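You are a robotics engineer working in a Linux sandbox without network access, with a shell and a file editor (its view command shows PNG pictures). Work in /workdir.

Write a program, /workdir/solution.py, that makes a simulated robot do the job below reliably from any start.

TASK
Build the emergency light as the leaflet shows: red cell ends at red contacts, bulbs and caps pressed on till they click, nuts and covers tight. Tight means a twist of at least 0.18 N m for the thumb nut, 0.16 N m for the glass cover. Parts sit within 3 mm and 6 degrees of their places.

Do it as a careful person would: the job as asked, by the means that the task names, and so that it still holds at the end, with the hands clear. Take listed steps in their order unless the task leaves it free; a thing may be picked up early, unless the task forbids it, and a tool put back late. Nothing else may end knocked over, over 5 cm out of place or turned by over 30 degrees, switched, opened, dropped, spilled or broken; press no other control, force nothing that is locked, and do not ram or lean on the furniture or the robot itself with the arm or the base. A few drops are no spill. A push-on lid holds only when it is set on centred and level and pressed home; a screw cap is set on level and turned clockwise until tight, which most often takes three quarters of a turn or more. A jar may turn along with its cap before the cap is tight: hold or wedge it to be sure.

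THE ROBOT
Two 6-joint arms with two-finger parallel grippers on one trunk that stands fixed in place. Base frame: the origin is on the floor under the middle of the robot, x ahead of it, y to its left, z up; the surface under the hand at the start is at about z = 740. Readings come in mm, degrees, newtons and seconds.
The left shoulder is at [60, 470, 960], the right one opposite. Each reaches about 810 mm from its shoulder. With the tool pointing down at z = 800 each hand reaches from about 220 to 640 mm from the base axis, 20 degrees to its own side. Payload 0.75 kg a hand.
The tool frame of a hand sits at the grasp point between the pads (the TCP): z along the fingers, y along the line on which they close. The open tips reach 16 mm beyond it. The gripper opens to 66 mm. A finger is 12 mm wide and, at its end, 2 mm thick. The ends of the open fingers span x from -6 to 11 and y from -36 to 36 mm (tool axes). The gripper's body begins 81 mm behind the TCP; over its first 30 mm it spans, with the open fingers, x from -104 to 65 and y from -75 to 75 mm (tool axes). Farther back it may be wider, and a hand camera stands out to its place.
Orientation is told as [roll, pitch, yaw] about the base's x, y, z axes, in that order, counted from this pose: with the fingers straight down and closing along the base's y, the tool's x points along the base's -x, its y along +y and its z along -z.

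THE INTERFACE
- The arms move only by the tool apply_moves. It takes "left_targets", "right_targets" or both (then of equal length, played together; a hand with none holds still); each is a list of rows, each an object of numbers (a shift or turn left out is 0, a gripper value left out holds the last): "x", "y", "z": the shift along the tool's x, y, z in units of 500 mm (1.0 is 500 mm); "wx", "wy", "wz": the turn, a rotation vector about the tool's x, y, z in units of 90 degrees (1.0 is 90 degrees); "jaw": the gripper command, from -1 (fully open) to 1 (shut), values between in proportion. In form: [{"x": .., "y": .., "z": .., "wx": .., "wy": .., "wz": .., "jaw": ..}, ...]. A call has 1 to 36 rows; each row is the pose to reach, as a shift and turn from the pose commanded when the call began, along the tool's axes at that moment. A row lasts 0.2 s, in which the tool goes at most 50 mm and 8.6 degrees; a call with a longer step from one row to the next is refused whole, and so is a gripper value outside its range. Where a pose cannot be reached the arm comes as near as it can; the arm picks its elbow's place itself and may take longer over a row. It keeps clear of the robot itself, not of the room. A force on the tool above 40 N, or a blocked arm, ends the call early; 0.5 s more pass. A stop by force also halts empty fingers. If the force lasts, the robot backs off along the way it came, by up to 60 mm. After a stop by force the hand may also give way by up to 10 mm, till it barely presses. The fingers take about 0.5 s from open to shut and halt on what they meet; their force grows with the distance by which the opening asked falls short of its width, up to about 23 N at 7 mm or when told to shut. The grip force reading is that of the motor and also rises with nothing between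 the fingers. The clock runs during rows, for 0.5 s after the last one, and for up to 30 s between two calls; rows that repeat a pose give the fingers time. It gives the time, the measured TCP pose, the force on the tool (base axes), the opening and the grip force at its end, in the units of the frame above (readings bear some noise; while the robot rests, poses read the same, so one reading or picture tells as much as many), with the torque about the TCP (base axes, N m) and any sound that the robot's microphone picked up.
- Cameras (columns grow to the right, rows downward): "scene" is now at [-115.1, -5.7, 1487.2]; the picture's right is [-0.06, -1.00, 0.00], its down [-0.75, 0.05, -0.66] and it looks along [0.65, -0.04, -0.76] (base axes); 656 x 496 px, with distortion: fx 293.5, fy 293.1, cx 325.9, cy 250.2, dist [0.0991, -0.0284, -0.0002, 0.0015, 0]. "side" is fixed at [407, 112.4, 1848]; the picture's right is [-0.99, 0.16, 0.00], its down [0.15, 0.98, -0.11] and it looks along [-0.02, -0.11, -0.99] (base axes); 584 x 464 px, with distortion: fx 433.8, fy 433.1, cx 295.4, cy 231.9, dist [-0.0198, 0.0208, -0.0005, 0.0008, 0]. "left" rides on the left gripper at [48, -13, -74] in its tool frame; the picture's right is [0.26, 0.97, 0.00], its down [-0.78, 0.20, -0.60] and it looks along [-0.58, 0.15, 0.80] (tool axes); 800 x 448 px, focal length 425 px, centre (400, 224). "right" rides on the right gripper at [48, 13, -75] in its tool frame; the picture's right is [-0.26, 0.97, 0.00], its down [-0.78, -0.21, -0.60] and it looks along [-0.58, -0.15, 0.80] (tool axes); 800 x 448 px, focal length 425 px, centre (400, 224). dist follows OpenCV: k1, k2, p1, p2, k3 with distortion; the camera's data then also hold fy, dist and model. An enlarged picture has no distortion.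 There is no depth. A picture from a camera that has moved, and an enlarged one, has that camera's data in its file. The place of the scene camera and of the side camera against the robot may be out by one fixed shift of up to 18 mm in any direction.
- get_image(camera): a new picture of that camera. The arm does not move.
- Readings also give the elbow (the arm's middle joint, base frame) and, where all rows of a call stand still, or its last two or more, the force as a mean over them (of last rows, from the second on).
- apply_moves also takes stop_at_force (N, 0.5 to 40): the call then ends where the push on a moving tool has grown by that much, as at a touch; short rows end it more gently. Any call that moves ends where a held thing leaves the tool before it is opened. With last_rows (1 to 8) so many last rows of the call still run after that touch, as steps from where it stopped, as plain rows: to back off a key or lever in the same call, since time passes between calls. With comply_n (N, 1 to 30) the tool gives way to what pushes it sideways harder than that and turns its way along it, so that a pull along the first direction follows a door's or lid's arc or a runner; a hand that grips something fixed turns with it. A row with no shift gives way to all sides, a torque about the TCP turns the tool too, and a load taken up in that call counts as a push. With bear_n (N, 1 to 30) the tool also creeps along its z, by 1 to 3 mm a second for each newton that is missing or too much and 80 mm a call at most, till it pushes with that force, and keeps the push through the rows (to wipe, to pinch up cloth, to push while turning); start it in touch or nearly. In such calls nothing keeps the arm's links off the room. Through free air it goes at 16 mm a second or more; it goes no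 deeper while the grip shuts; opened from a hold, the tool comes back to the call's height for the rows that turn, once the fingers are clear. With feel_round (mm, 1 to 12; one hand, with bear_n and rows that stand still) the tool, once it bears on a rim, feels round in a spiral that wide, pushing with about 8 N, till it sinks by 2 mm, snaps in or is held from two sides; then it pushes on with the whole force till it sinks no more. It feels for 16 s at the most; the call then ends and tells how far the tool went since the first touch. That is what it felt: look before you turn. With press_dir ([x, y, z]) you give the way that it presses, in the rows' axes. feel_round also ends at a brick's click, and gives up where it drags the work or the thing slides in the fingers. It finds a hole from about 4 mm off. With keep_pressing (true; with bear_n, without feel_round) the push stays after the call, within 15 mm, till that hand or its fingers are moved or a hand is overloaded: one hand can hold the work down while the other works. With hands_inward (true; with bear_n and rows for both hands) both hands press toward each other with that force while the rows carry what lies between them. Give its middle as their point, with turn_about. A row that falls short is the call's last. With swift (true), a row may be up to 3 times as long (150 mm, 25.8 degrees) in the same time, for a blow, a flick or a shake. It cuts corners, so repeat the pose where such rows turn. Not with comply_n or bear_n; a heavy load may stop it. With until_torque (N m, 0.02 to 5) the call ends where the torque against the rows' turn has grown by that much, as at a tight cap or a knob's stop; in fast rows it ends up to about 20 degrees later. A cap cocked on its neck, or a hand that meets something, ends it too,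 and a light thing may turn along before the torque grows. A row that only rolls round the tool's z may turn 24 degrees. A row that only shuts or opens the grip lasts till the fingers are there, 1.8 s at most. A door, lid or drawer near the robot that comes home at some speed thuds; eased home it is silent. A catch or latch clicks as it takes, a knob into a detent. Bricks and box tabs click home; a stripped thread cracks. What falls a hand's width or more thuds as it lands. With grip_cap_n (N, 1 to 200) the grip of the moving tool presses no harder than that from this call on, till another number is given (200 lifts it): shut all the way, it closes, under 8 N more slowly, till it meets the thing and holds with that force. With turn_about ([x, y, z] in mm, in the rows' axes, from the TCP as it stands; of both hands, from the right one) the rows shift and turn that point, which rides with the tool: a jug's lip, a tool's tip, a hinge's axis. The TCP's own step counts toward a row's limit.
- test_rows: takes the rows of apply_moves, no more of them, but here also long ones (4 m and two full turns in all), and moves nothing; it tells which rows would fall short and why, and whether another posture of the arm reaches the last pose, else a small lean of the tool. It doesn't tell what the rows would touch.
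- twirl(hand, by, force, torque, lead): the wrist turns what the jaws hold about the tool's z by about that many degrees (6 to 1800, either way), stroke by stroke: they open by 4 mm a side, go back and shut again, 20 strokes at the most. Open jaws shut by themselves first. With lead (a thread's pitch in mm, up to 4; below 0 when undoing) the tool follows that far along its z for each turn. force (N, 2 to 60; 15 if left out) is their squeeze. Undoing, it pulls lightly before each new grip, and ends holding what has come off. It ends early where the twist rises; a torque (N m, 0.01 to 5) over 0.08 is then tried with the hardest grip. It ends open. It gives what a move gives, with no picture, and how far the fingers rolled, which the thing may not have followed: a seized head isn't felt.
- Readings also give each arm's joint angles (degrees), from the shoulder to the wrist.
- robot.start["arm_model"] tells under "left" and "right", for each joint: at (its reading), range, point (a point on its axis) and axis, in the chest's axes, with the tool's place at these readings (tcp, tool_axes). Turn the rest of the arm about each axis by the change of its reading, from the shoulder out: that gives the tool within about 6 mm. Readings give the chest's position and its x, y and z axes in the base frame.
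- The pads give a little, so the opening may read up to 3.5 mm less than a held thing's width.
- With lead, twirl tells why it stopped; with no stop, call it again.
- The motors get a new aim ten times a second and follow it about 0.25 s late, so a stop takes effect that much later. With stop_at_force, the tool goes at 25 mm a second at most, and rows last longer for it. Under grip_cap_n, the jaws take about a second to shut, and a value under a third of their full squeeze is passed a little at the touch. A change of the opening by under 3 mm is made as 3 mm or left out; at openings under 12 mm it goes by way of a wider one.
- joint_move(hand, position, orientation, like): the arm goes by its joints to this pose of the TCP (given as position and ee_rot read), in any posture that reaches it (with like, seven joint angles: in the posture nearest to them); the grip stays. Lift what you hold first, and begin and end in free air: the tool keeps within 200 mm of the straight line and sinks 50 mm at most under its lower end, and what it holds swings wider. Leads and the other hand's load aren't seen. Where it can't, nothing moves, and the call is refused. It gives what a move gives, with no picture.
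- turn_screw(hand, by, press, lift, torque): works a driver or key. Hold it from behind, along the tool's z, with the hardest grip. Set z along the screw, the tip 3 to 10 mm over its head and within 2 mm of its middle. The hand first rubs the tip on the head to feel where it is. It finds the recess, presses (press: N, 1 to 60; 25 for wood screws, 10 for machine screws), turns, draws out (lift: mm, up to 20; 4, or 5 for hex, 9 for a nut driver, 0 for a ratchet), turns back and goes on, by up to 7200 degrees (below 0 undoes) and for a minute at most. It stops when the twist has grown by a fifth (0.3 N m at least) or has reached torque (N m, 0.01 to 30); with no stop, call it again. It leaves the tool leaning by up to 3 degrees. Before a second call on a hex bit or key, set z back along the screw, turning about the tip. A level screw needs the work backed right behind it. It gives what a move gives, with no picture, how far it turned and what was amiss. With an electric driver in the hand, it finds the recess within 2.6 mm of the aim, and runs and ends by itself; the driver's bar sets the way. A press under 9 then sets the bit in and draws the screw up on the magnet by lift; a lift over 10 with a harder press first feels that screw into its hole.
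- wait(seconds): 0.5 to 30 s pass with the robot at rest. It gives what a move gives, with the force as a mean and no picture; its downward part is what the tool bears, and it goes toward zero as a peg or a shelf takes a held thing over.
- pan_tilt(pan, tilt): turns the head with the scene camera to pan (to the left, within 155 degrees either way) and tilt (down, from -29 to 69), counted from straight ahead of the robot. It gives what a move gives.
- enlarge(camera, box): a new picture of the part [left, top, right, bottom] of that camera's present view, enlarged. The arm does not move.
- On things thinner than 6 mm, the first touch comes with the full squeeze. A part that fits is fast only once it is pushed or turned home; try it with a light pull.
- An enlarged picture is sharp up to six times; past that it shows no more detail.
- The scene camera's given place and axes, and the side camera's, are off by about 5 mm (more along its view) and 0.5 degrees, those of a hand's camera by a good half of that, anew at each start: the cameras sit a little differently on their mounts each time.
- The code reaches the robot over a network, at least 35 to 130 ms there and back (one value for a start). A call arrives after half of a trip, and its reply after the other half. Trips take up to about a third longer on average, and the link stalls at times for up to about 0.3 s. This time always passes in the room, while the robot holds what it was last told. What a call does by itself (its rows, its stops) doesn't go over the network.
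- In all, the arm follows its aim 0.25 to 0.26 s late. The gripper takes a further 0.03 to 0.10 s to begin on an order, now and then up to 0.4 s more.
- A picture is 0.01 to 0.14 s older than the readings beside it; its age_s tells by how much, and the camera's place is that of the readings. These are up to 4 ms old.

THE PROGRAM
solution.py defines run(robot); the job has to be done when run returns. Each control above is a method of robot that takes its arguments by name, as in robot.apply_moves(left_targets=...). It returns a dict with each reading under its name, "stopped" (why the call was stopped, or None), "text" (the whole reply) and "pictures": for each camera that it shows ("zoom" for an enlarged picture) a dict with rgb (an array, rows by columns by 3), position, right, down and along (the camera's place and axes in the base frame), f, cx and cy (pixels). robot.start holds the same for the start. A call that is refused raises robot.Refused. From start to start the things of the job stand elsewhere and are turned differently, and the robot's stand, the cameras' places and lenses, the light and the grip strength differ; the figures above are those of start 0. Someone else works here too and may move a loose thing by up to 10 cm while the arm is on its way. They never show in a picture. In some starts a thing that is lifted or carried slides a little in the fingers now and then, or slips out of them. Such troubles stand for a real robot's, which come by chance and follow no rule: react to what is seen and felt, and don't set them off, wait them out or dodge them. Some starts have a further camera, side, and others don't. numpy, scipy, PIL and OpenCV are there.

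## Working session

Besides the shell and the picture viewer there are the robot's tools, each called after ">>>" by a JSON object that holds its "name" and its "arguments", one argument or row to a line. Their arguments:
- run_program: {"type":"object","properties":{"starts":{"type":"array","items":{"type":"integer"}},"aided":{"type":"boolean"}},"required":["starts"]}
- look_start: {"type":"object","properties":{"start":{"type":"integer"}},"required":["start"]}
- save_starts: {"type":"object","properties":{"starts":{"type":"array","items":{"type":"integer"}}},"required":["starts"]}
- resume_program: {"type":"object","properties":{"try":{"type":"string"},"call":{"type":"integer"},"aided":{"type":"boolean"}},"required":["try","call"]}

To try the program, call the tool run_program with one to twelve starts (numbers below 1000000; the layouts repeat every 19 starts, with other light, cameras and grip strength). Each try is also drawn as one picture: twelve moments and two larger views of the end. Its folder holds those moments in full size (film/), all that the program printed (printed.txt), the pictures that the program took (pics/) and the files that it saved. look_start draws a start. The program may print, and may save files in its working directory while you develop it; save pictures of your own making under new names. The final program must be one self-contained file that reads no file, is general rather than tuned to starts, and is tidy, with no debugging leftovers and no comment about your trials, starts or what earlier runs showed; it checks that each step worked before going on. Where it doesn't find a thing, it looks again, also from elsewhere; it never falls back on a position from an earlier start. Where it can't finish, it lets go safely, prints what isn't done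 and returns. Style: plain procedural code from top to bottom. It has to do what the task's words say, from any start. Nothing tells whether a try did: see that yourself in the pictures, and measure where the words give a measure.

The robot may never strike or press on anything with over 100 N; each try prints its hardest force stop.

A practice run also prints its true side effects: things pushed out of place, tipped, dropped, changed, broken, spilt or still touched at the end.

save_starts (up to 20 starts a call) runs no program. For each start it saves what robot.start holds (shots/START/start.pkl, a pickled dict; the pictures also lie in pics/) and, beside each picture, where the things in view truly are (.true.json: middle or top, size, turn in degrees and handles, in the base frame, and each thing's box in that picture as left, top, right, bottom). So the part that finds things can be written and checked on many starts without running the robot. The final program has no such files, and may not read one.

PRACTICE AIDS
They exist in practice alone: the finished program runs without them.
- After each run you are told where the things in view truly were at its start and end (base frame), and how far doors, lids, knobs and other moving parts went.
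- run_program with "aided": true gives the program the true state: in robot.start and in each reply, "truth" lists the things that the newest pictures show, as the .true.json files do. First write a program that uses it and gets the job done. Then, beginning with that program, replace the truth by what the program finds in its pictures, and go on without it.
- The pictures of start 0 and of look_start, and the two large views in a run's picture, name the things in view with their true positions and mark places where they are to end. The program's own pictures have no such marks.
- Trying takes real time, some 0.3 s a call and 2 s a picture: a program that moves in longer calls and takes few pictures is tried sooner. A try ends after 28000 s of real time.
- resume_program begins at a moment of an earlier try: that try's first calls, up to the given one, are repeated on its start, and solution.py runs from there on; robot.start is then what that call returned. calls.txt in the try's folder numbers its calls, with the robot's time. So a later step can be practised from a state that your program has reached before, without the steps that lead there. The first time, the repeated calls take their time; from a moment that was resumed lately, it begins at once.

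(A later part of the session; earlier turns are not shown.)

```bash
cd /workdir && cat dev/p3_shapes.py dev/p4_find.py dev/p5_room.py
```

```text
# ---------------------------------------------------------------- the things of the job, in mm

FLOOR_Z, WALL_Z, STUD_X, LAMP_X, PEG_Y, PLATE_Z, BLOCK_Z = 12.6, 44.0, 130.0, 62.0, 16.0, 4.0, 19.9
CELL_X = (-86.0, -53.0, -20.0, 13.0)
POCKETS = {'surge module': (83.0, 28.0, 11.6, 14.6), 'mains terminal': (83.0, -26.0, 11.6, 18.6), 'charger module': (46.0, 0.0, 9.6, 35.6)}
ALONG_X = frame(turn(y=90), (0, 0, 9))


def housing_shape():
    solids = [box(FLOOR, 0, 0, 4.5, FLOOR_Z, 111, 56)]
    for s in (-1, 1):
        solids += [box(ORANGE, 0, 58 * s, 4, WALL_Z, 115, 2), box(ORANGE, 113 * s, 0, 4, WALL_Z, 2, 60),
                   box(ORANGE, 122.5 * s, 0, 30.5, WALL_Z, 7.5, 12), tube(ORANGE, STUD_X * s, 0, 30.5, WALL_Z, 12),
                   tube(STEEL, STUD_X * s, 0, WALL_Z, 59.8, 3)]
        for i, x in enumerate(CELL_X):
            solids.append(box(RED if (s > 0) == (i % 2 == 0) else BLACK, x, 36.27 * s, FLOOR_Z, FLOOR_Z + 14.4, 7.56, 2.65))
            solids += [box(BLACK, x + side, 22 * s, FLOOR_Z, FLOOR_Z + 8.7, 1.25, 2.7) for side in (-10.9, 10.9)]
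        for x, y, a, b in POCKETS.values():
            solids += [box(BLACK, x + (a + 0.87) * s, y, FLOOR_Z, FLOOR_Z + 4.05, 0.87, b + 1.73),
                       box(BLACK, x, y + (b + 0.87) * s, FLOOR_Z, FLOOR_Z + 4.05, a + 1.73, 0.87)]
    return solids


def plate_shape():
    solids = [box(ORANGE, 0, 0, 0, PLATE_Z, 115, 60), box(ORANGE, 0, 0, PLATE_Z, BLOCK_Z, 12, 28), box(RED, 0, -42.2, PLATE_Z, PLATE_Z + 0.1, 15, 6)]
    for s in (-1, 1):
        solids += [box(ORANGE, 120.6 * s, 0, 0, PLATE_Z, 5.6, 12), tube(ORANGE, STUD_X * s, 0, 0, PLATE_Z, 12, 4),
                   box(ORANGE, 128.1 * s, 7.9, 0, PLATE_Z, 1.9, 4.1), box(ORANGE, 128.1 * s, -7.9, 0, PLATE_Z, 1.9, 4.1),
                   tube(ORANGE, LAMP_X * s, 0, PLATE_Z, 13.7, 24, 21.3), tube(STEEL, LAMP_X * s, 0, 13.7, 13.8, 24, 21.3),
                   tube(WHITE, LAMP_X * s, 0, PLATE_Z, 11, 6), tube(STEEL, 0, PEG_Y * s, BLOCK_Z, 25.6, 3.4),
                   tube(GREEN if s > 0 else RED, 0, PEG_Y * s, BLOCK_Z, BLOCK_Z + 0.1, 10.4)]
    return solids


def part(solids, half, height, keys, count, fold, model=np.eye(4), rough=None):
    """Half sizes and height as it stands, telling materials, how many there are, and after how many degrees it looks the same."""
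    return dict(solids=np.array(solids, float), rough=np.array(rough or solids, float), half=half, height=height, keys=keys, count=count, fold=fold, model=model)


KINDS = {
    'housing': part(housing_shape(), (142, 60), 44, [ORANGE, FLOOR], 1, 360),
    'front plate': part(plate_shape(), (142, 60), 20, [ORANGE], 1, 360),
    'cell': part([tube(TABLE, 0, 0, -32.4, -32.3, 8.9), tube(GREEN, 0, 0, -32.3, 20.6, 9), tube(RED, 0, 0, 20.6, 32.3, 9)],
                 (32.5, 9), 18, [GREEN], 4, 360, ALONG_X),
    'charger module': part([box(BLACK, 0, 0, 0, 27.3, 8.95, 34.95)], (9, 35), 28, [BLACK], 1, 180),
    'surge module': part([box(BLUE, 0, 0, 0, 23.7, 10.9, 13.9)], (11, 14), 24, [BLUE], 1, 180),
    'mains terminal': part([box(WHITE, 0, 0, 0, 17.9, 10.9, 17.9)] + [tube(BRASS, x, y, 17.9, 18.6, 3.2) for x in (-5, 5) for y in (-11, 0, 11)],
                           (11, 18), 18, [WHITE], 1, 180),
    'thumb nut': part([tube(BRASS, 0, 0, 13, 23.5, 12.55, 3.7), tube(BLACK, 0, 0, 13, 23.4, 3.7), tube(BRASS, 0, 0, 2.5, 13, 7.3), tube(BRASS, 0, 0, 0, 2.5, 8.9)],
                      (12.8, 12.8), 24, [BRASS], 2, 0),
    'green cap': part([tube(GREEN, 0, 0, 0, 12.5, 7.5), tube(GREEN, 0, 0, 12.5, 15.2, 5.7), tube(GREEN, 0, 0, 15.2, 16.5, 3)], (7.5, 7.5), 17, [GREEN], 1, 0),
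    'red cap': part([tube(RED, 0, 0, 0, 11.8, 9.5), tube(RED, 0, 0, 11.8, 14.8, 7.5)], (9.5, 9.5), 15, [RED], 1, 0),
    'bulb': part([tube(WHITE, 0, 0, 0, 25.8, 14.85), tube(YELLOW, 0, 0, 25.8, 25.9, 8.25)], (15, 15), 26, [WHITE, YELLOW], 2, 0),
    'reflector': part([tube(MIRROR, 0, 0, 0, 33.9, 20.5, 19.6), tube(SHADE, 0, 0, 0, 33.9, 19.6, 18.65), tube(STEEL, 0, 0, 33.9, 34, 20.5, 18.65)],
                      (20.5, 20.5), 34, [SHADE, BLACK], 2, 0, rough=[tube(TABLE, 0, 0, 0, 33.9, 19.4), tube(SHADE, 0, 0, 33.9, 34, 19.4)]),
    'glass cover': part([tube(BLACK, 0, 0, 0, 20, 27.7), tube(BLACK, 0, 0, 20, 39.9, 28.1), tube(GLASS, 0, 0, 39.9, 40, 23.6)],
                        (28.5, 28.5), 40, [BLACK, GLASS], 2, 0)}

# A finger as two convex pieces: the blade and the knuckle, with y counted from its gripping face.
FINGER = (np.array([(x, y, 16) for x in (-3.3, 8.5) for y in (0, 2)] + [(x, y, -55) for x in (-16.5, 26) for y in (0.5, 27)], float),
          np.array([(23, 3, -38.5), (23, 15, -38.5), (34, 3, -58), (34, 48, -58), (-10, 3, -55), (-10, 34, -55)], float))


def finger_outlines(view, T, gap):
    return [cv2.convexHull(project(view, carry(T, (piece + (0, gap / 2, 0)) * (1, s, 1))).astype(np.float32))[:, 0]
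            for piece in FINGER for s in (-1, 1)]


# ---------------------------------------------------------------- finding things

PLATFORM_X, PLATFORM_Z, STAND_Z = 172.0, 833.0, 12.0


def plan_view(views, low, high):
    """The views of one camera as one picture that looks straight down, with a pixel for each millimetre of the table."""
    eye = views[0]['T'][:3, 3]
    T, f = frame(np.diag([1.0, -1.0, -1.0]), eye), eye[2] - TABLE_Z
    nearest = max(low[0], eye[0] + (PLATFORM_X + 3 - eye[0]) * f / max(eye[2] - PLATFORM_Z, 1) if eye[0] < PLATFORM_X else PLATFORM_X)
    x, y = np.meshgrid(np.arange(int(min(nearest, high[0] - 40)), int(high[0])), np.arange(int(high[1]), int(low[1]), -1))
    ground = np.stack([x, y, np.full(x.shape, TABLE_Z)], -1)
    rgb, seen = np.zeros(x.shape + (3,), np.uint8), np.zeros(x.shape, bool)
    gain = np.median([view['gain'] for view in views], 0)
    for view in views:
        clear = np.ones(view['rgb'].shape[:2], np.uint8)
        for hull in view['blind']:
            cv2.fillConvexPoly(clear, hull.astype(np.int32), 0)
        pixels = project(view, ground).astype(np.float32)
        inside = cv2.remap(cv2.erode(clear, np.ones((9, 9)), borderValue=0), pixels, None, cv2.INTER_NEAREST) > 0
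        rgb[inside & ~seen] = sample(cv2.blur(view['rgb'], (2, 2) if view['f'] > 1.8 * f else (1, 1)), pixels)[inside & ~seen]
        seen |= inside
    plan = make_view(rgb, T, f, (eye[0] - x[0, 0], y[0, 0] - eye[1]), gain=gain)
    return dict(plan, seen=seen, rough=True)


def likeness(plan, materials):
    """From 0 to 1 for each pixel: how much it looks like one of the materials."""
    best = 0
    for tint in plan['tints'][list(materials)].reshape(-1, 3):
        off = cv2.transform((plan['tint'] - tint) ** 2, np.float32([[1 / 0.4 ** 2, 1 / 0.22 ** 2, 1 / 0.22 ** 2]]))
        best = np.maximum(best, 1 / (1 + off * off / 4))
    return best * plan['seen']


def bare_table(plan):
    """The pixels that show the table top, in light or in shade."""
    off = plan['tint'] - plan['tints'][TABLE, 0]
    return plan['seen'] & (off[..., 0] > -0.75) & (off[..., 0] < 0.35) & (np.abs(off[..., 1]) < 0.2) & (np.abs(off[..., 2]) < 0.15)


def body(thing, rough=False):
    kind = KINDS[thing['kind']]
    return kind['rough' if rough else 'solids'], thing['pose'] @ kind['model']


def reach_of(thing):
    return float(np.hypot(*KINDS[thing['kind']]['half'])) if KINDS[thing['kind']]['fold'] else KINDS[thing['kind']]['half'][0]


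def neighbours(thing, things):
    """The shapes of the things that are near enough to hide this one or to lie behind it."""
    return [body(other) for other in things if other is not thing
            and np.linalg.norm(other['pose'][:2, 3] - thing['pose'][:2, 3]) < reach_of(other) + reach_of(thing) + 45]


def refit(views, thing, things, spread, reaches, **options):
    """Fits a thing to the views; gives its pose and the share of its edges that were found."""
    T, quality, _ = fit(views, *body(thing, 'rough' in views[0]), neighbours(thing, things), spread, reaches, **options)
    return T @ inverse(KINDS[thing['kind']]['model']), quality


def covered(plan, things):
    """The pixels that the things take up."""
    mask = np.zeros(plan['seen'].shape, np.uint8)
    for thing in things:
        (a, b), height = KINDS[thing['kind']]['half'], KINDS[thing['kind']]['height']
        hulls = [[(x, y, z) for x in (-a, a) for y in (-b, b) for z in (0, height)]]
        if a > 100:
            hulls = [[(x, y, z) for x in (-c, c) for y in (-d, d) for z in (0, height)] for c, d in ((115, 60), (142, 12))]
        elif not KINDS[thing['kind']]['fold']:
            hulls = [[(a * np.cos(t), a * np.sin(t), z) for t in np.arange(0, 6.3, 0.5) for z in (0, height)]]
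        for hull in hulls:
            cv2.fillConvexPoly(mask, cv2.convexHull(project(plan, carry(thing['pose'], hull)).round().astype(np.int32)), 1)
    return mask > 0


def detect(plan, name, known, foot=None):
    """Candidates of one kind in a plan view, best first: patches of its colours whose edges fit its shape."""
    kind = KINDS[name]
    narrow, wide, large = min(kind['half']), max(kind['half']), max(kind['half']) > 100
    bare = bare_table(plan)
    own = likeness(plan, kind['keys']) * ~bare * (cv2.dilate(covered(plan, known).astype(np.uint8), np.ones((3, 3))) == 0)
    spot = min(0.55 * narrow + 0.15 * wide, 35)
    density, surround = (cv2.GaussianBlur(own.astype(np.float32), (0, 0), width, borderType=cv2.BORDER_CONSTANT) for width in (spot, min(2.5 * spot, 80)))
    table = cv2.blur(bare.astype(np.float32), (int(2.6 * wide + 30),) * 2)
    promise = (density - 0.8 * surround) * np.minimum(table + 0.1, 0.6)
    peaks = (promise >= cv2.dilate(promise, np.ones((int(1.5 * narrow) | 1,) * 2))) & (density > 0.15) & (table > 0.12)
    rows, columns = np.nonzero(peaks)
    order = np.argsort(-promise[peaks])[:3 if large else kind['count'] + 5]
    foot = foot or TABLE_Z + {'front plate': STAND_Z, 'cell': 2}.get(name, 0)
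    found = []
    for pixel in np.c_[columns, rows][order]:
        x, y, _ = on_level(plan, pixel, foot + (1.0 if name == 'reflector' else 0.6) * kind['height'])
        guesses = [dict(kind=name, pose=level(x, y, foot, yaw)) for yaw in np.arange(0, kind['fold'] or 1, 10 if large else 15)]
        others = neighbours(guesses[0], known)
        tries = [shift_search(plan, *body(guess, True), others, *((72, 6.0, 140) if large else (12 + 0.25 * wide, 2.0, 70))) for guess in guesses]
        fits = []
        for _, T in sorted(tries, key=lambda t: -t[0])[:4 if large else 3]:
            thing = dict(kind=name, pose=T @ inverse(kind['model']))
            thing['pose'], thing['score'] = refit([plan], thing, known, (30, 30, 30, 0.3, 0.3, 8) if large else (9, 9, 3, 0.3, 0.3, 8),
                                                  (10, 7, 5, 3) if large else (4, 3), spacing=4.0 if large else 2.5)
            fits.append(thing)
        found.append(max(fits, key=lambda thing: thing['score']))
    return sorted(found, key=lambda thing: -thing['score'])


def overlap(thing, other):
    """Whether two things would stand in each other."""
    for a, b in ((thing, other), (other, thing)):
        inside = np.abs(carry(inverse(b['pose']), a['pose'][:3, 3])[:2]) - KINDS[b['kind']]['half']
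        if inside.max() < 0.6 * min(KINDS[a['kind']]['half']) and not (min(KINDS[b['kind']]['half']) > 50 and inside[0] > -25):
            return True
    return False


def recognise(plan, names, known):
    """The things of these kinds that a plan view shows besides the known ones: the surest are taken first."""
    found = []
    for group in [['front plate'], ['housing'], ['glass cover', 'cell', 'bulb', 'mains terminal', 'surge module'],
                  ['charger module', 'thumb nut', 'green cap', 'red cap', 'reflector']]:
        wanted = [name for name in group if name in names and sum(thing['kind'] == name for thing in known) < KINDS[name]['count']]
        candidates = [thing for name in wanted for thing in detect(plan, name, known + found)]
        for thing in sorted(candidates, key=lambda thing: -thing['score']):
            room = KINDS[thing['kind']]['count'] - sum(other['kind'] == thing['kind'] for other in known + found)
            if room > 0 and thing['score'] > 0.5 and not any(overlap(thing, other) for other in known + found):
                found.append(thing)
    return found


def scene_views():
    """Enlarged pictures of the scene camera that together cover the table."""
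    camera = world['scene']
    corners = carry(inverse(camera_pose(camera)), [(x, y, TABLE_Z) for x in (175, 500, 830) for y in (-620, 0, 720)])
    lens = np.array([[camera['f'], 0, camera['cx']], [0, camera['f'], camera['cy']], [0, 0, 1]])
    pixels = cv2.projectPoints(corners, np.zeros(3), np.zeros(3), lens, np.array(camera.get('dist', np.zeros(5))))[0][:, 0]
    size = np.array(camera['rgb'].shape[1::-1])
    low, high = np.maximum(pixels.min(0), 0), np.minimum(pixels.max(0), size)
    tiles = np.ceil((high - low) / (0.72 * camera['f'])).astype(int)
    views = []
    for tile in np.ndindex(*tiles):
        corner = low + (high - low) * tile / tiles
        area = np.r_[np.maximum(corner - 3, 0), np.minimum(corner + (high - low) / tiles + 3, size)]
        picture = ask('enlarge', camera='scene', box=area.tolist())['pictures']['zoom']
        views.append(make_view(picture['rgb'], shifted(camera_pose(picture), world['scene_shift']), picture['f'], (picture['cx'] - 0.5, picture['cy'] - 0.5)))
    return views


def hand_view(hand):
    picture = ask('get_image', camera=hand)['pictures'][hand]
    view = make_view(picture['rgb'], tool(hand) @ camera_mount(hand), picture['f'], (picture['cx'] - 0.5, picture['cy'] - 0.5))
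    view['blind'] = finger_outlines(view, tool(hand), opening(hand))
    return view


# ---------------------------------------------------------------- room to move

def things_of(name):
    return [thing for thing in world['things'] if thing['kind'] == name]


def loose(name):
    return [thing for thing in things_of(name) if 'seat' not in thing]


def built():
    """The housing and all that sits in it."""
    return [thing for thing in world['things'] if 'seat' in thing]


def map_room(plan):
    """Notes the heights of what stands on the table besides the things of the job: low racks and stands, tall cards and boxes."""
    taken = cv2.dilate(covered(plan, world['things']).astype(np.uint8), np.ones((15, 15))) > 0
    other = cv2.morphologyEx((~bare_table(plan) & ~taken).astype(np.uint8), cv2.MORPH_OPEN, np.ones((5, 5)))
    stand = covered(plan, [world['stand']])
    tall = cv2.morphologyEx(other * ~stand, cv2.MORPH_OPEN, np.ones((75, 75)))
    tall[:, :max(int(project(plan, (500, 0, TABLE_Z))[0]), 0)] = 0
    slope = np.minimum(30 + 3.0 * cv2.distanceTransform(cv2.dilate(tall, np.ones((25, 25))), cv2.DIST_L2, 3), 300)
    heights = np.where(slope > 30, slope, np.where(stand, 12.0, 5.0) * other)
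    world['room'] = dict(plan=plan, heights=heights, bare=(heights == 0) & ~taken)


def pixels_at(plan, points):
    """The rows and columns of a plan view that show the table under the points."""
    pixels = project(plan, np.asarray(points) * (1, 1, 0) + TABLE_Z * UP)
    return tuple(np.clip(pixels.round().astype(int), 0, np.array(plan['seen'].shape[::-1]) - 1).T[::-1])


def room_height(points):
    heights = world['room']['heights'][pixels_at(world['room']['plan'], points)]
    return np.where(points[:, 0] < PLATFORM_X + 4, PLATFORM_Z, TABLE_Z + heights)


def distance_to(solids, T, points):
    """About how far the nearest of the points is from the solids."""
    local = carry(inverse(T), points)[:, None]
    dx, dy, z = np.abs(local[..., 0] - solids[:, 1]), np.abs(local[..., 1] - solids[:, 2]), local[..., 2]
    radius, a, b = np.hypot(dx, dy), solids[:, 5], solids[:, 6]
    flat = np.where(solids[:, 0], np.maximum(radius - a, np.where(b > 0, b - radius, -99)), np.maximum(dx - a, dy - b))
    return np.maximum(flat, np.maximum(solids[:, 3] - z, z - solids[:, 4])).min()


def clearance(points, ignore=()):
    """How far the points stay from everything on the table, up to 30 mm."""
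    least = min((points[:, 2] - room_height(points)).min(), 30)
    for thing in world['things']:
        if not any(thing is other for other in ignore):
            offset = points - thing['pose'][:3, 3]
            near = (np.hypot(offset[:, 0], offset[:, 1]) < reach_of(thing) + 30) & (offset[:, 2] < KINDS[thing['kind']]['height'] + 50)
            if near.any():
                least = min(least, distance_to(*body(thing), points[near]))
    return least


def finger_skin(gap):
    """Points on the two fingers, in the tool frame."""
    back = np.array([0, 4, 9, 14, 20, 27, 35, 45, 57, 71.0])
    return np.array([((-3.4 - 0.19 * b) * (1 - u) + (8.5 + 0.25 * b) * u, s * (gap / 2 + v * (2 + 0.35 * b)), 16 - b)
                     for b in back for u in (0, 0.5, 1) for v in (0, 1) for s in (-1, 1)])


# The rail of the fingers, the camera, the block behind the hand and the wrist.
BODY_SKIN = np.array([(x, y, z) for xs, ys, zs in (((-22, 22), np.linspace(-76, 76, 9), (-64, -92)), ((38, 52, 66), (-27, 0, 27), (-70, -97)),
                                                   ((-55, -82, -110), (-28, 0, 28), (-101, -140)), ((-38, 38), (-38, 38), (-130, -190)))
                      for x in xs for y in ys for z in zs], float)


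def hand_clearance(T, gap, ignore=()):
    """The room round the fingers; the body of the hand has to have 6 mm more."""
    return min(clearance(carry(T, finger_skin(gap)), ignore), clearance(carry(T, BODY_SKIN)) - 6)


def way_clearance(hand, poses):
    """The least room that the hand and what it holds have on the way through the poses."""
    stops = [joints(hand)] + [joints_for(hand, T) for T in poses]
    held, least = arms[hand]['held'], 30
    for first, last in zip(stops, stops[1:]):
        count = rows_needed(hand, first, last, 25) + 1
        for i in range(1, count + 1):
            T = true_pose(hand, first + (last - first) * i / count)
            least = min(least, hand_clearance(T, opening(hand), [held]))
            if held:
                least = min(least, clearance(carry(T @ arms[hand]['grip'], foot_of(held)), [held]))
    return least


def foot_of(thing):
    """Points round the foot of a thing, in its own frame."""
    kind = KINDS[thing['kind']]
    a, b = kind['half']
    if not kind['fold']:
        return np.array([(a * np.cos(t), a * np.sin(t), 0) for t in np.linspace(0, 2 * np.pi, 13)] + [(0, 0, 0)])
    points = np.array([(x, y, 0) for x in np.linspace(-a, a, int(a / 5) + 2) for y in np.linspace(-b, b, int(b / 5) + 2)])
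    return points[(np.abs(points[:, 0]) < 118) | (np.abs(points[:, 1]) < 15)]


def within_reach(hand, T):
    """The pose, or the nearest one towards the shoulder that the hand can reach."""
    inward = (SHOULDER[hand] - T[:3, 3]) * (1, 1, 0)
    poses = (shifted(T, inward / np.linalg.norm(inward) * step) for step in range(0, 200, 5))
    return next((pose for pose in poses if reachable(hand, pose)), T)


def go(hand, T, gap=None):
    """Brings the hand through free air to a pose: directly, or else higher and nearer to the robot."""
    start = tool(hand)
    middle = true_pose(hand, (joints(hand) + joints_for(hand, T)) / 2)
    detours = [[]] + [[shifted(pose, (min(-back, 0) * (pose[0, 3] > 400), 0, rise)) for pose in poses]
                      for rise, back in ((35, 0), (70, 0), (70, 70), (120, 130)) for poses in ([middle], [start, T], [start, middle, T])]
    best, route = -np.inf, [T]
    for detour in detours:
        poses = [within_reach(hand, pose) for pose in detour] + [T]
        room = way_clearance(hand, poses)
        if room > best + 3:
            best, route = room, poses
        if best > 14:
            break
    note('route', len(route), best) if len(route) > 1 or best < 14 else None
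    for pose in route:
        travel(hand, pose, gap)


def park(hand):
    """Moves a hand out of the other's way and out of the scene camera's view."""
    T = frame(attitude(30 * SIDE[hand]), (270, 700 * SIDE[hand], 960))
    if np.linalg.norm(tool(hand)[:3, 3] - T[:3, 3]) > 40:
        (go if 'room' in world else travel)(hand, T)


def make_way(hand):
    park(HANDS[1 - HANDS.index(hand)])
```

```bash
cd /workdir && cat dev/p6_calib.py dev/p7_plan.py
```

```text
# ---------------------------------------------------------------- trimming the arms and cameras

TRIM_SPREAD = np.array([1, 1, 1, 3, 3, 3, 5, 5, 5, 3, 3, 3, 0.4, 0.4, 0.4])


def attitude(yaw, tilt=0.0, lean=0.0):
    """Fingers down, then leant about the tool's x, tilted about its y and turned about the vertical."""
    return turn(z=yaw) @ turn(y=tilt) @ turn(x=lean) @ FINGERS_DOWN


def look_pose(hand, point, R, distance):
    """The pose in which the hand's camera has the point just above the middle of its picture."""
    mount = camera_mount(hand)
    return frame(R, point - R @ (mount[:3, :3] @ (0, -0.12 * distance, distance) + mount[:3, 3]))


def varied_looks(hand, points, count):
    """Poses that look at the points with the joints as different as can be."""
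    poses = [look_pose(hand, point, attitude(yaw, tilt, lean), distance) for point in points for yaw in range(-180, 180, 30)
             for tilt in (-20, 0, 25) for lean in (-25, 0, 25) for distance in (215, 290)]
    poses = [T for T in poses if T[2, 3] > 865 and T[0, 3] > 260 and reachable(hand, T) and hand_clearance(T, 66) > 20]
    if not poses:
        return []
    angles = np.array([joints_for(hand, T) for T in poses]) / (20, 30, 40, 25, 25, 70)
    chosen = [np.linalg.norm(angles - angles.mean(0), axis=1).argmin()]
    while len(chosen) < count:
        chosen.append(np.linalg.norm(angles[:, None] - angles[chosen], axis=2).min(1).argmax())
    return [poses[i] for i in chosen[:1] + sorted(chosen[1:], key=lambda i: angles[i, 5])]


def sight(view, thing, doubt):
    """Fits a large thing freely to one view in which it may be off by so many pixels; gives pose, share of edges and weights."""
    solids, T = body(thing)
    tries = [shift_search(view, solids, nudged(T, (0, 0, 0, 0, 0, yaw)), (), doubt, doubt / 18) for yaw in (-4, 0, 4)]
    T, quality, firmness = fit([view], solids, max(tries, key=lambda t: t[0])[1], (), (30, 30, 30, 6, 6, 6), (16, 12, 8, 5, 3, 3))
    spread = np.linalg.inv(firmness + 1e-4 * np.eye(6)) + np.diag([0.6] * 3 + [0.2] * 3) ** 2
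    return T, quality, np.linalg.cholesky(np.linalg.inv(spread)).T


def solve_trims(sightings, landmarks, guesses):
    """Sets the trims of both arms and the places of the landmarks so that all sightings agree; gives each one's misfit."""
    def unpack(values):
        trims = dict(zip(HANDS, values[:30].reshape(2, 15) * TRIM_SPREAD))
        common = np.r_[values[30:32] * 12, 0, 0, 0, values[32]]
        return trims, [nudged(T, common + (4 * x, 4 * y, 0, 0, 0, yaw)) for T, (x, y, yaw) in zip(guesses, values[33:].reshape(-1, 3))]

    def misfit(values):
        trims, poses = unpack(values)
        return np.concatenate([weights @ gap_between(true_pose(hand, q, trims[hand]) @ camera_mount(hand, trims[hand]) @ seen, poses[number])
                               for hand, q, number, seen, weights in sightings] + [values])
    result = least_squares(misfit, np.zeros(33 + 3 * len(landmarks)), loss='soft_l1', f_scale=2.5, xtol=1e-4)
    trims, poses = unpack(result.x)
    for hand in HANDS:
        arms[hand]['trim'] = trims[hand]
    for thing, T in zip(landmarks, poses):
        thing['pose'] = T
    return np.linalg.norm(result.fun[:6 * len(sightings)].reshape(-1, 6), axis=1)


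def calibrate():
    """Each hand looks at the housing and the plate from many sides; that tells where its fingers and camera truly are."""
    landmarks = things_of('housing') + things_of('front plate')
    guesses, sightings = [thing['pose'] for thing in landmarks], []
    for hand in HANDS:
        points = [thing['pose'][:3, 3] + (0, 50 * SIDE[hand], 15) for thing in landmarks]
        for T in varied_looks(hand, points, 9):
            try:
                go(hand, T)
            except Trouble:
                continue
            view = hand_view(hand)
            known = sum(sighting[0] == hand for sighting in sightings)
            for number, thing in enumerate(landmarks):
                seen, quality, weights = sight(view, thing, 120 if known < 2 else 60)
                note('sight', hand, number, quality, gap_between(seen, thing['pose']))
                if quality > 0.6:
                    sightings.append((hand, joints(hand), number, inverse(view['T']) @ seen, weights))
            if sightings:
                misfits = solve_trims(sightings, landmarks, guesses)
        park(hand)
    if min(sum(sighting[0] == hand for sighting in sightings) for hand in HANDS) < 5:
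        raise Trouble('the hands have not seen the housing and the plate well enough')
    note('misfits', misfits, [arms[hand]['trim'] for hand in HANDS])
    solve_trims([sighting for sighting, misfit in zip(sightings, misfits) if misfit < 8], landmarks, guesses)


def table_plan(views):
    return plan_view(views, (170, -560), (860, 700))


def get_bearings():
    """Finds the housing and the plate, and trims the arms and the scene camera by them."""
    for hand in HANDS:
        park(hand)
    plan = table_plan(scene_views())
    world['things'] = recognise(plan, ['housing', 'front plate'], [])
    if len(world['things']) < 2:
        raise Trouble('the housing or the front plate is not in sight')
    world['stand'] = dict(things_of('front plate')[0])
    map_room(plan)
    seen = [thing['pose'][:3, 3] for thing in world['things']]
    for thing in world['things']:
        thing['pose'] = levelled(thing['pose'], TABLE_Z + STAND_Z * (thing['kind'] == 'front plate'))
    calibrate()
    world['scene_shift'] = np.mean([thing['pose'][:3, 3] - place for thing, place in zip(world['things'], seen)], 0)
    world['stand'] = dict(things_of('front plate')[0])
    things_of('housing')[0]['seat'] = np.eye(4)


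# ---------------------------------------------------------------- keeping track of the things

def levelled(T, z=None):
    return level(T[0, 3], T[1, 3], T[2, 3] if z is None else z, heading(T))


def forget(thing):
    world['things'] = [other for other in world['things'] if other is not thing]


def support():
    """The housing, or the plate once it covers the housing."""
    return [thing for thing in things_of('housing') + things_of('front plate') if 'seat' in thing][-1]


def move_work(pose):
    """Notes a new pose of the support, and of all that goes with it."""
    T = pose @ inverse(support()['seat'])
    for thing in built():
        thing['pose'] = T @ thing['seat']


def survey():
    """Looks the table over with the scene camera, and notes anew where the things are."""
    for hand in HANDS:
        park(hand)
    plan, base = table_plan(scene_views()), support()
    _, quality = refit([plan], base, built(), (3, 3, 3, 0.3, 0.3, 1), (4, 3))
    note('survey work', quality)
    if quality < 0.5:
        found = detect(plan, base['kind'], [], TABLE_Z + base['seat'][2, 3])
        note('refound', [thing['score'] for thing in found])
        if found and found[0]['score'] > quality + 0.1:
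            move_work(levelled(found[0]['pose'], TABLE_Z + base['seat'][2, 3]))
    earlier = [thing for thing in world['things'] if 'seat' not in thing]
    world['things'] = built() + recognise(plan, KINDS, built())
    for thing in earlier:
        hidden = not bare_table(plan)[pixels_at(plan, thing['pose'][:3, 3])]
        if hidden and len(things_of(thing['kind'])) < KINDS[thing['kind']]['count']:
            if not any(overlap(thing, other) for other in world['things'] if 'seat' not in other):
                world['things'].append(thing)
    map_room(plan)
    note('survey', [(thing['kind'][:3] + thing['kind'][-3:], thing['pose'][:2, 3].round(), thing.get('score', 0)) for thing in world['things'] if 'seat' not in thing])


def search(name):
    """Looks for a thing with the hands' cameras: first where the scene camera sees no bare table, then all over it."""
    room = world['room']
    unexplained = cv2.blur((~room['bare'] & (room['heights'] < 30)).astype(np.float32), (160, 160))
    points = [np.array((x, y, TABLE_Z)) for x in (280, 460, 640) for y in (-380, -190, 0, 190, 380, 570)]
    for point in sorted(points, key=lambda point: -unexplained[pixels_at(room['plan'], point)]):
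        hand = min(HANDS, key=lambda hand: np.linalg.norm(point - SHOULDER[hand]))
        make_way(hand)
        for T in varied_looks(hand, [point], 2):
            go(hand, T, 66)
            world['things'] += recognise(plan_view([hand_view(hand)], point[:2] - 190, point[:2] + 190), KINDS, world['things'])
            note('search', point, len(world['things']))
            if loose(name):
                return
    raise Trouble(f'no {name} is in sight')


# ---------------------------------------------------------------- choosing grips and ways

PAD = np.array([2.5, 0.0, 11.0])
GRIP_HEIGHT = {'cell': 9, 'charger module': 16, 'surge module': 14, 'mains terminal': 12, 'thumb nut': 11,
               'green cap': 9, 'red cap': 9, 'bulb': 18, 'reflector': 24, 'glass cover': 24, 'front plate': 11}
PITCH = {'thumb nut': 1.0, 'glass cover': 2.0}
LIFT = 42.0


def seats(name):
    """The places of a kind of thing, in the housing's frame."""
    if name == 'cell':
        return [level(x, 0, FLOOR_Z, 90 if i % 2 == 0 else -90) for i, x in enumerate(CELL_X)]
    if name in POCKETS:
        return [level(*POCKETS[name][:2], FLOOR_Z)]
    if name in ('green cap', 'red cap'):
        return [level(0, PEG_Y if name == 'green cap' else -PEG_Y, WALL_Z + BLOCK_Z)]
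    if name == 'front plate':
        return [level(0, 0, WALL_Z)]
    return [level((STUD_X if name == 'thumb nut' else LAMP_X) * side, 0, WALL_Z + PLATE_Z) for side in (-1, 1)]


def free_seats(name):
    filled = [thing['seat'][:3, 3] for thing in built() if thing['kind'] == name]
    return [seat for seat in seats(name) if all(np.linalg.norm(seat[:3, 3] - place) > 5 for place in filled)]


def seat_pose(seat, height=0.0):
    return shifted(things_of('housing')[0]['pose'] @ seat, height * UP)


def grips(name, upright=False):
    """The ways to hold a kind of thing, the most upright first: each with its cost, its width and the tool's pose on the thing."""
    kind = KINDS[name]
    for tilt in [0] if upright else sorted(range(-48, 49, 8), key=abs):
        for yaw in (0, 180, 90, 270) if kind['fold'] else (0,):
            width, R = 2 * ((12, 99) if name == 'front plate' else kind['half'])[yaw % 180 == 0], attitude(yaw, tilt)
            pad = PAD * (0, 1, 1) if upright else PAD
            if width < 60:
                yield dict(cost=(tilt / 20) ** 2 + abs(tilt) / 40, width=width, pose=frame(R, (GRIP_HEIGHT[name] + 0.04 * abs(tilt)) * UP - R @ pad))


def turned(T, yaws):
    return [T @ level(0, 0, 0, yaw) for yaw in yaws]


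def alike(name, T):
    """The poses in which a thing looks as it does in this one."""
    return turned(T, range(0, 360, KINDS[name]['fold'] or 15))


def hover_over(T, name):
    """Where the hand looks at a thing before it takes it: with the fingertips clear of its top."""
    back = KINDS[name]['height'] - GRIP_HEIGHT[name] + 28
    return shifted(T, (UP - T[:3, 2]) / (1 - T[2, 2]) * back)


def strain(hand, T):
    """A cost for the posture, which is endless out of reach. A stretched arm or a straight wrist moves badly."""
    if not reachable(hand, T):
        return np.inf
    q = joints_for(hand, T)
    return max(q[1] - 60, 0) / 6 + max(52 - q[2], 0) / 9 + abs(q[3]) / 60 + max(q[4] - 105, 28 - q[4], 0) / 12 + (q[5] / 150) ** 2


def best_stance(hand, thing, options):
    """The cheapest of options = [(cost, tool pose, gap)] that the hand can reach, with room for it there and above."""
    best = (np.inf, None, None)
    for cost, T, gap in sorted(((cost + strain(hand, T), T, gap) for cost, T, gap in options), key=lambda option: option[0]):
        if cost >= best[0]:
            break
        above = [shifted(T, LIFT * UP), hover_over(T, thing['kind'])]
        cost += max(strain(hand, pose) for pose in above) / 10
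        if cost < best[0]:
            room = min(hand_clearance(pose, gap, [thing]) for pose in [T, shifted(T, 0.4 * LIFT * UP)] + above)
            if room > 0.8 and cost + max(8 - room, 0) / 4 < best[0]:
                best = (cost + max(8 - room, 0) / 4, T, gap)
    return best


def pick_stance(hand, thing, grip):
    """The fingers may close on an oblong thing somewhat askew; they then turn it straight."""
    if not KINDS[thing['kind']]['fold']:
        return best_stance(hand, thing, [(0, T @ grip['pose'], min(grip['width'] + 14, 66)) for T in alike(thing['kind'], thing['pose'])])
    skews = (0, -15, 15, -30, 30) if thing['kind'] in ('cell', 'charger module') else (0,) if thing['kind'] == 'front plate' else (0, -15, 15)
    return best_stance(hand, thing, [(abs(skew) / 7, T @ grip['pose'], grip['width'] + 12 + abs(skew) / 2)
                                     for skew, T in zip(skews, turned(thing['pose'], skews))])


def place_stance(hand, thing, grip, goals):
    return best_stance(hand, thing, [(0, T @ grip['pose'], min(grip['width'] + 7, 66)) for T in goals])


def cheapest(plans):
    return min(plans, key=lambda plan: plan['cost'], default=dict(cost=np.inf))


def plan_carry(hand, thing, goals, upright=False):
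    """The best way for one hand to take a thing and put it in one of the goal poses; its cost is endless if there is none."""
    best = dict(cost=np.inf)
    for grip in grips(thing['kind'], upright):
        if best['cost'] <= grip['cost']:
            break
        place_cost, place, _ = place_stance(hand, thing, grip, goals)
        if grip['cost'] + place_cost < best['cost']:
            pick_cost, pick, gap = pick_stance(hand, thing, grip)
            if grip['cost'] + place_cost + pick_cost < best['cost']:
                best = dict(cost=grip['cost'] + place_cost + pick_cost, hand=hand, thing=thing, width=grip['width'], grip=grip['pose'],
                            pick=pick, gap=gap, goal=place @ inverse(grip['pose']))
    return best


def least_cost(name, stance, upright=False):
    """The lowest cost of a stance over all grips."""
    best = np.inf
    for grip in grips(name, upright):
        if grip['cost'] < best:
            best = min(best, grip['cost'] + stance(grip)[0])
    return best


def seat_costs(name, goals):
    """How well each hand reaches the best of the goal poses."""
    thing = loose(name)[0]
    return {hand: least_cost(name, lambda grip: place_stance(hand, thing, grip, goals), name in PITCH) for hand in HANDS}


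def free_spots(thing, giver, taker):
    """Places on the bare table with room round them, those that both hands reach most easily first."""
    room = world['room']
    free = room['bare'] & ~covered(room['plan'], [other for other in world['things'] if other is not thing])
    spots = np.array([(x, y, TABLE_Z) for x in range(240, 600, 10) for y in range(-500, 600, 10)])
    spare = cv2.distanceTransform(free.astype(np.uint8), cv2.DIST_L2, 3)[pixels_at(room['plan'], spots)] - reach_of(thing)
    far = [np.linalg.norm((spots - SHOULDER[hand])[:, :2], axis=1) for hand in (giver, taker)]
    cost = (np.maximum(far[0] - 520, 0) / 60) ** 2 + (np.maximum(far[1] - 510, 0) / (25 if thing['kind'] in PITCH else 50)) ** 2
    cost += np.maximum(30 - spare, 0) / 15 + np.maximum(300 - spots[:, 0], 0) / 40 + np.linalg.norm(spots - thing['pose'][:3, 3], axis=1) / 2000
    chosen = []
    for spot in spots[spare > 4][np.argsort(cost[spare > 4])]:
        if len(chosen) < 10 and all(np.linalg.norm(spot - other) > 35 for other in chosen):
            chosen.append(spot)
    return chosen


def plan_relay(name, goals):
    """The best way to set a thing down at a spot from which a hand can take it to one of the goals."""
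    places = seat_costs(name, goals)
    picks = [(least_cost(name, lambda grip: pick_stance(hand, thing, grip)), hand, thing) for hand in HANDS for thing in loose(name)]
    pairs = sorted(((cost + places[taker], giver, taker, thing) for cost, giver, thing in picks for taker in HANDS), key=lambda pair: pair[0])
    best = dict(cost=np.inf)
    for least, giver, taker, thing in pairs:
        for spot in free_spots(thing, giver, taker):
            if best['cost'] <= least + 2.5:
                break
            for pose in turned(frame(p=spot), range(0, KINDS[name]['fold'] or 1, 30)):
                onward = plan_carry(taker, dict(thing, pose=pose), goals, name in PITCH)['cost']
                if onward < best['cost']:
                    plan = plan_carry(giver, thing, alike(name, pose))
                    best = cheapest([best, dict(plan, cost=plan['cost'] + onward)])
    return dict(best, cost=best['cost'] + 3, relay=True)


def plan_shift(name):
    """The best way to slide the housing, by the block on its plate, to where a hand reaches a free seat well."""
    base, grip = support(), next(grips(name, True))
    coming = [(name, seat) for seat in free_seats(name)] + [('glass cover', seat) for seat in free_seats('glass cover')]
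    options = []
    for shift in [np.array((x, y, 0)) for x in range(-140, 21, 10) for y in range(-200, 201, 10)]:
        costs = [min(strain(hand, frame(attitude(-45 * SIDE[hand]), seat_pose(seat, grip['pose'][2, 3])[:3, 3] + shift)) for hand in HANDS) for _, seat in coming]
        nearest = min(cost for cost, (kind, _) in zip(costs, coming) if kind == name)
        if nearest < 1.2:
            options.append((np.linalg.norm(shift) / 60 + 2 * nearest + 0.6 * np.minimum(costs, 3).sum(), shift))
    sole = carry(seat_pose(np.eye(4), 4.5), foot_of(base) * (1.03, 1.08, 1))
    for _, shift in sorted(options, key=lambda option: option[0]):
        if all(clearance(sole + share * shift, built()) > 3 for share in np.linspace(1, 0.15, 7)):
            plan = cheapest(plan_carry(hand, base, [shifted(base['pose'], shift)]) for hand in HANDS)
            if plan['cost'] < np.inf:
                return plan
    return dict(cost=np.inf)
```

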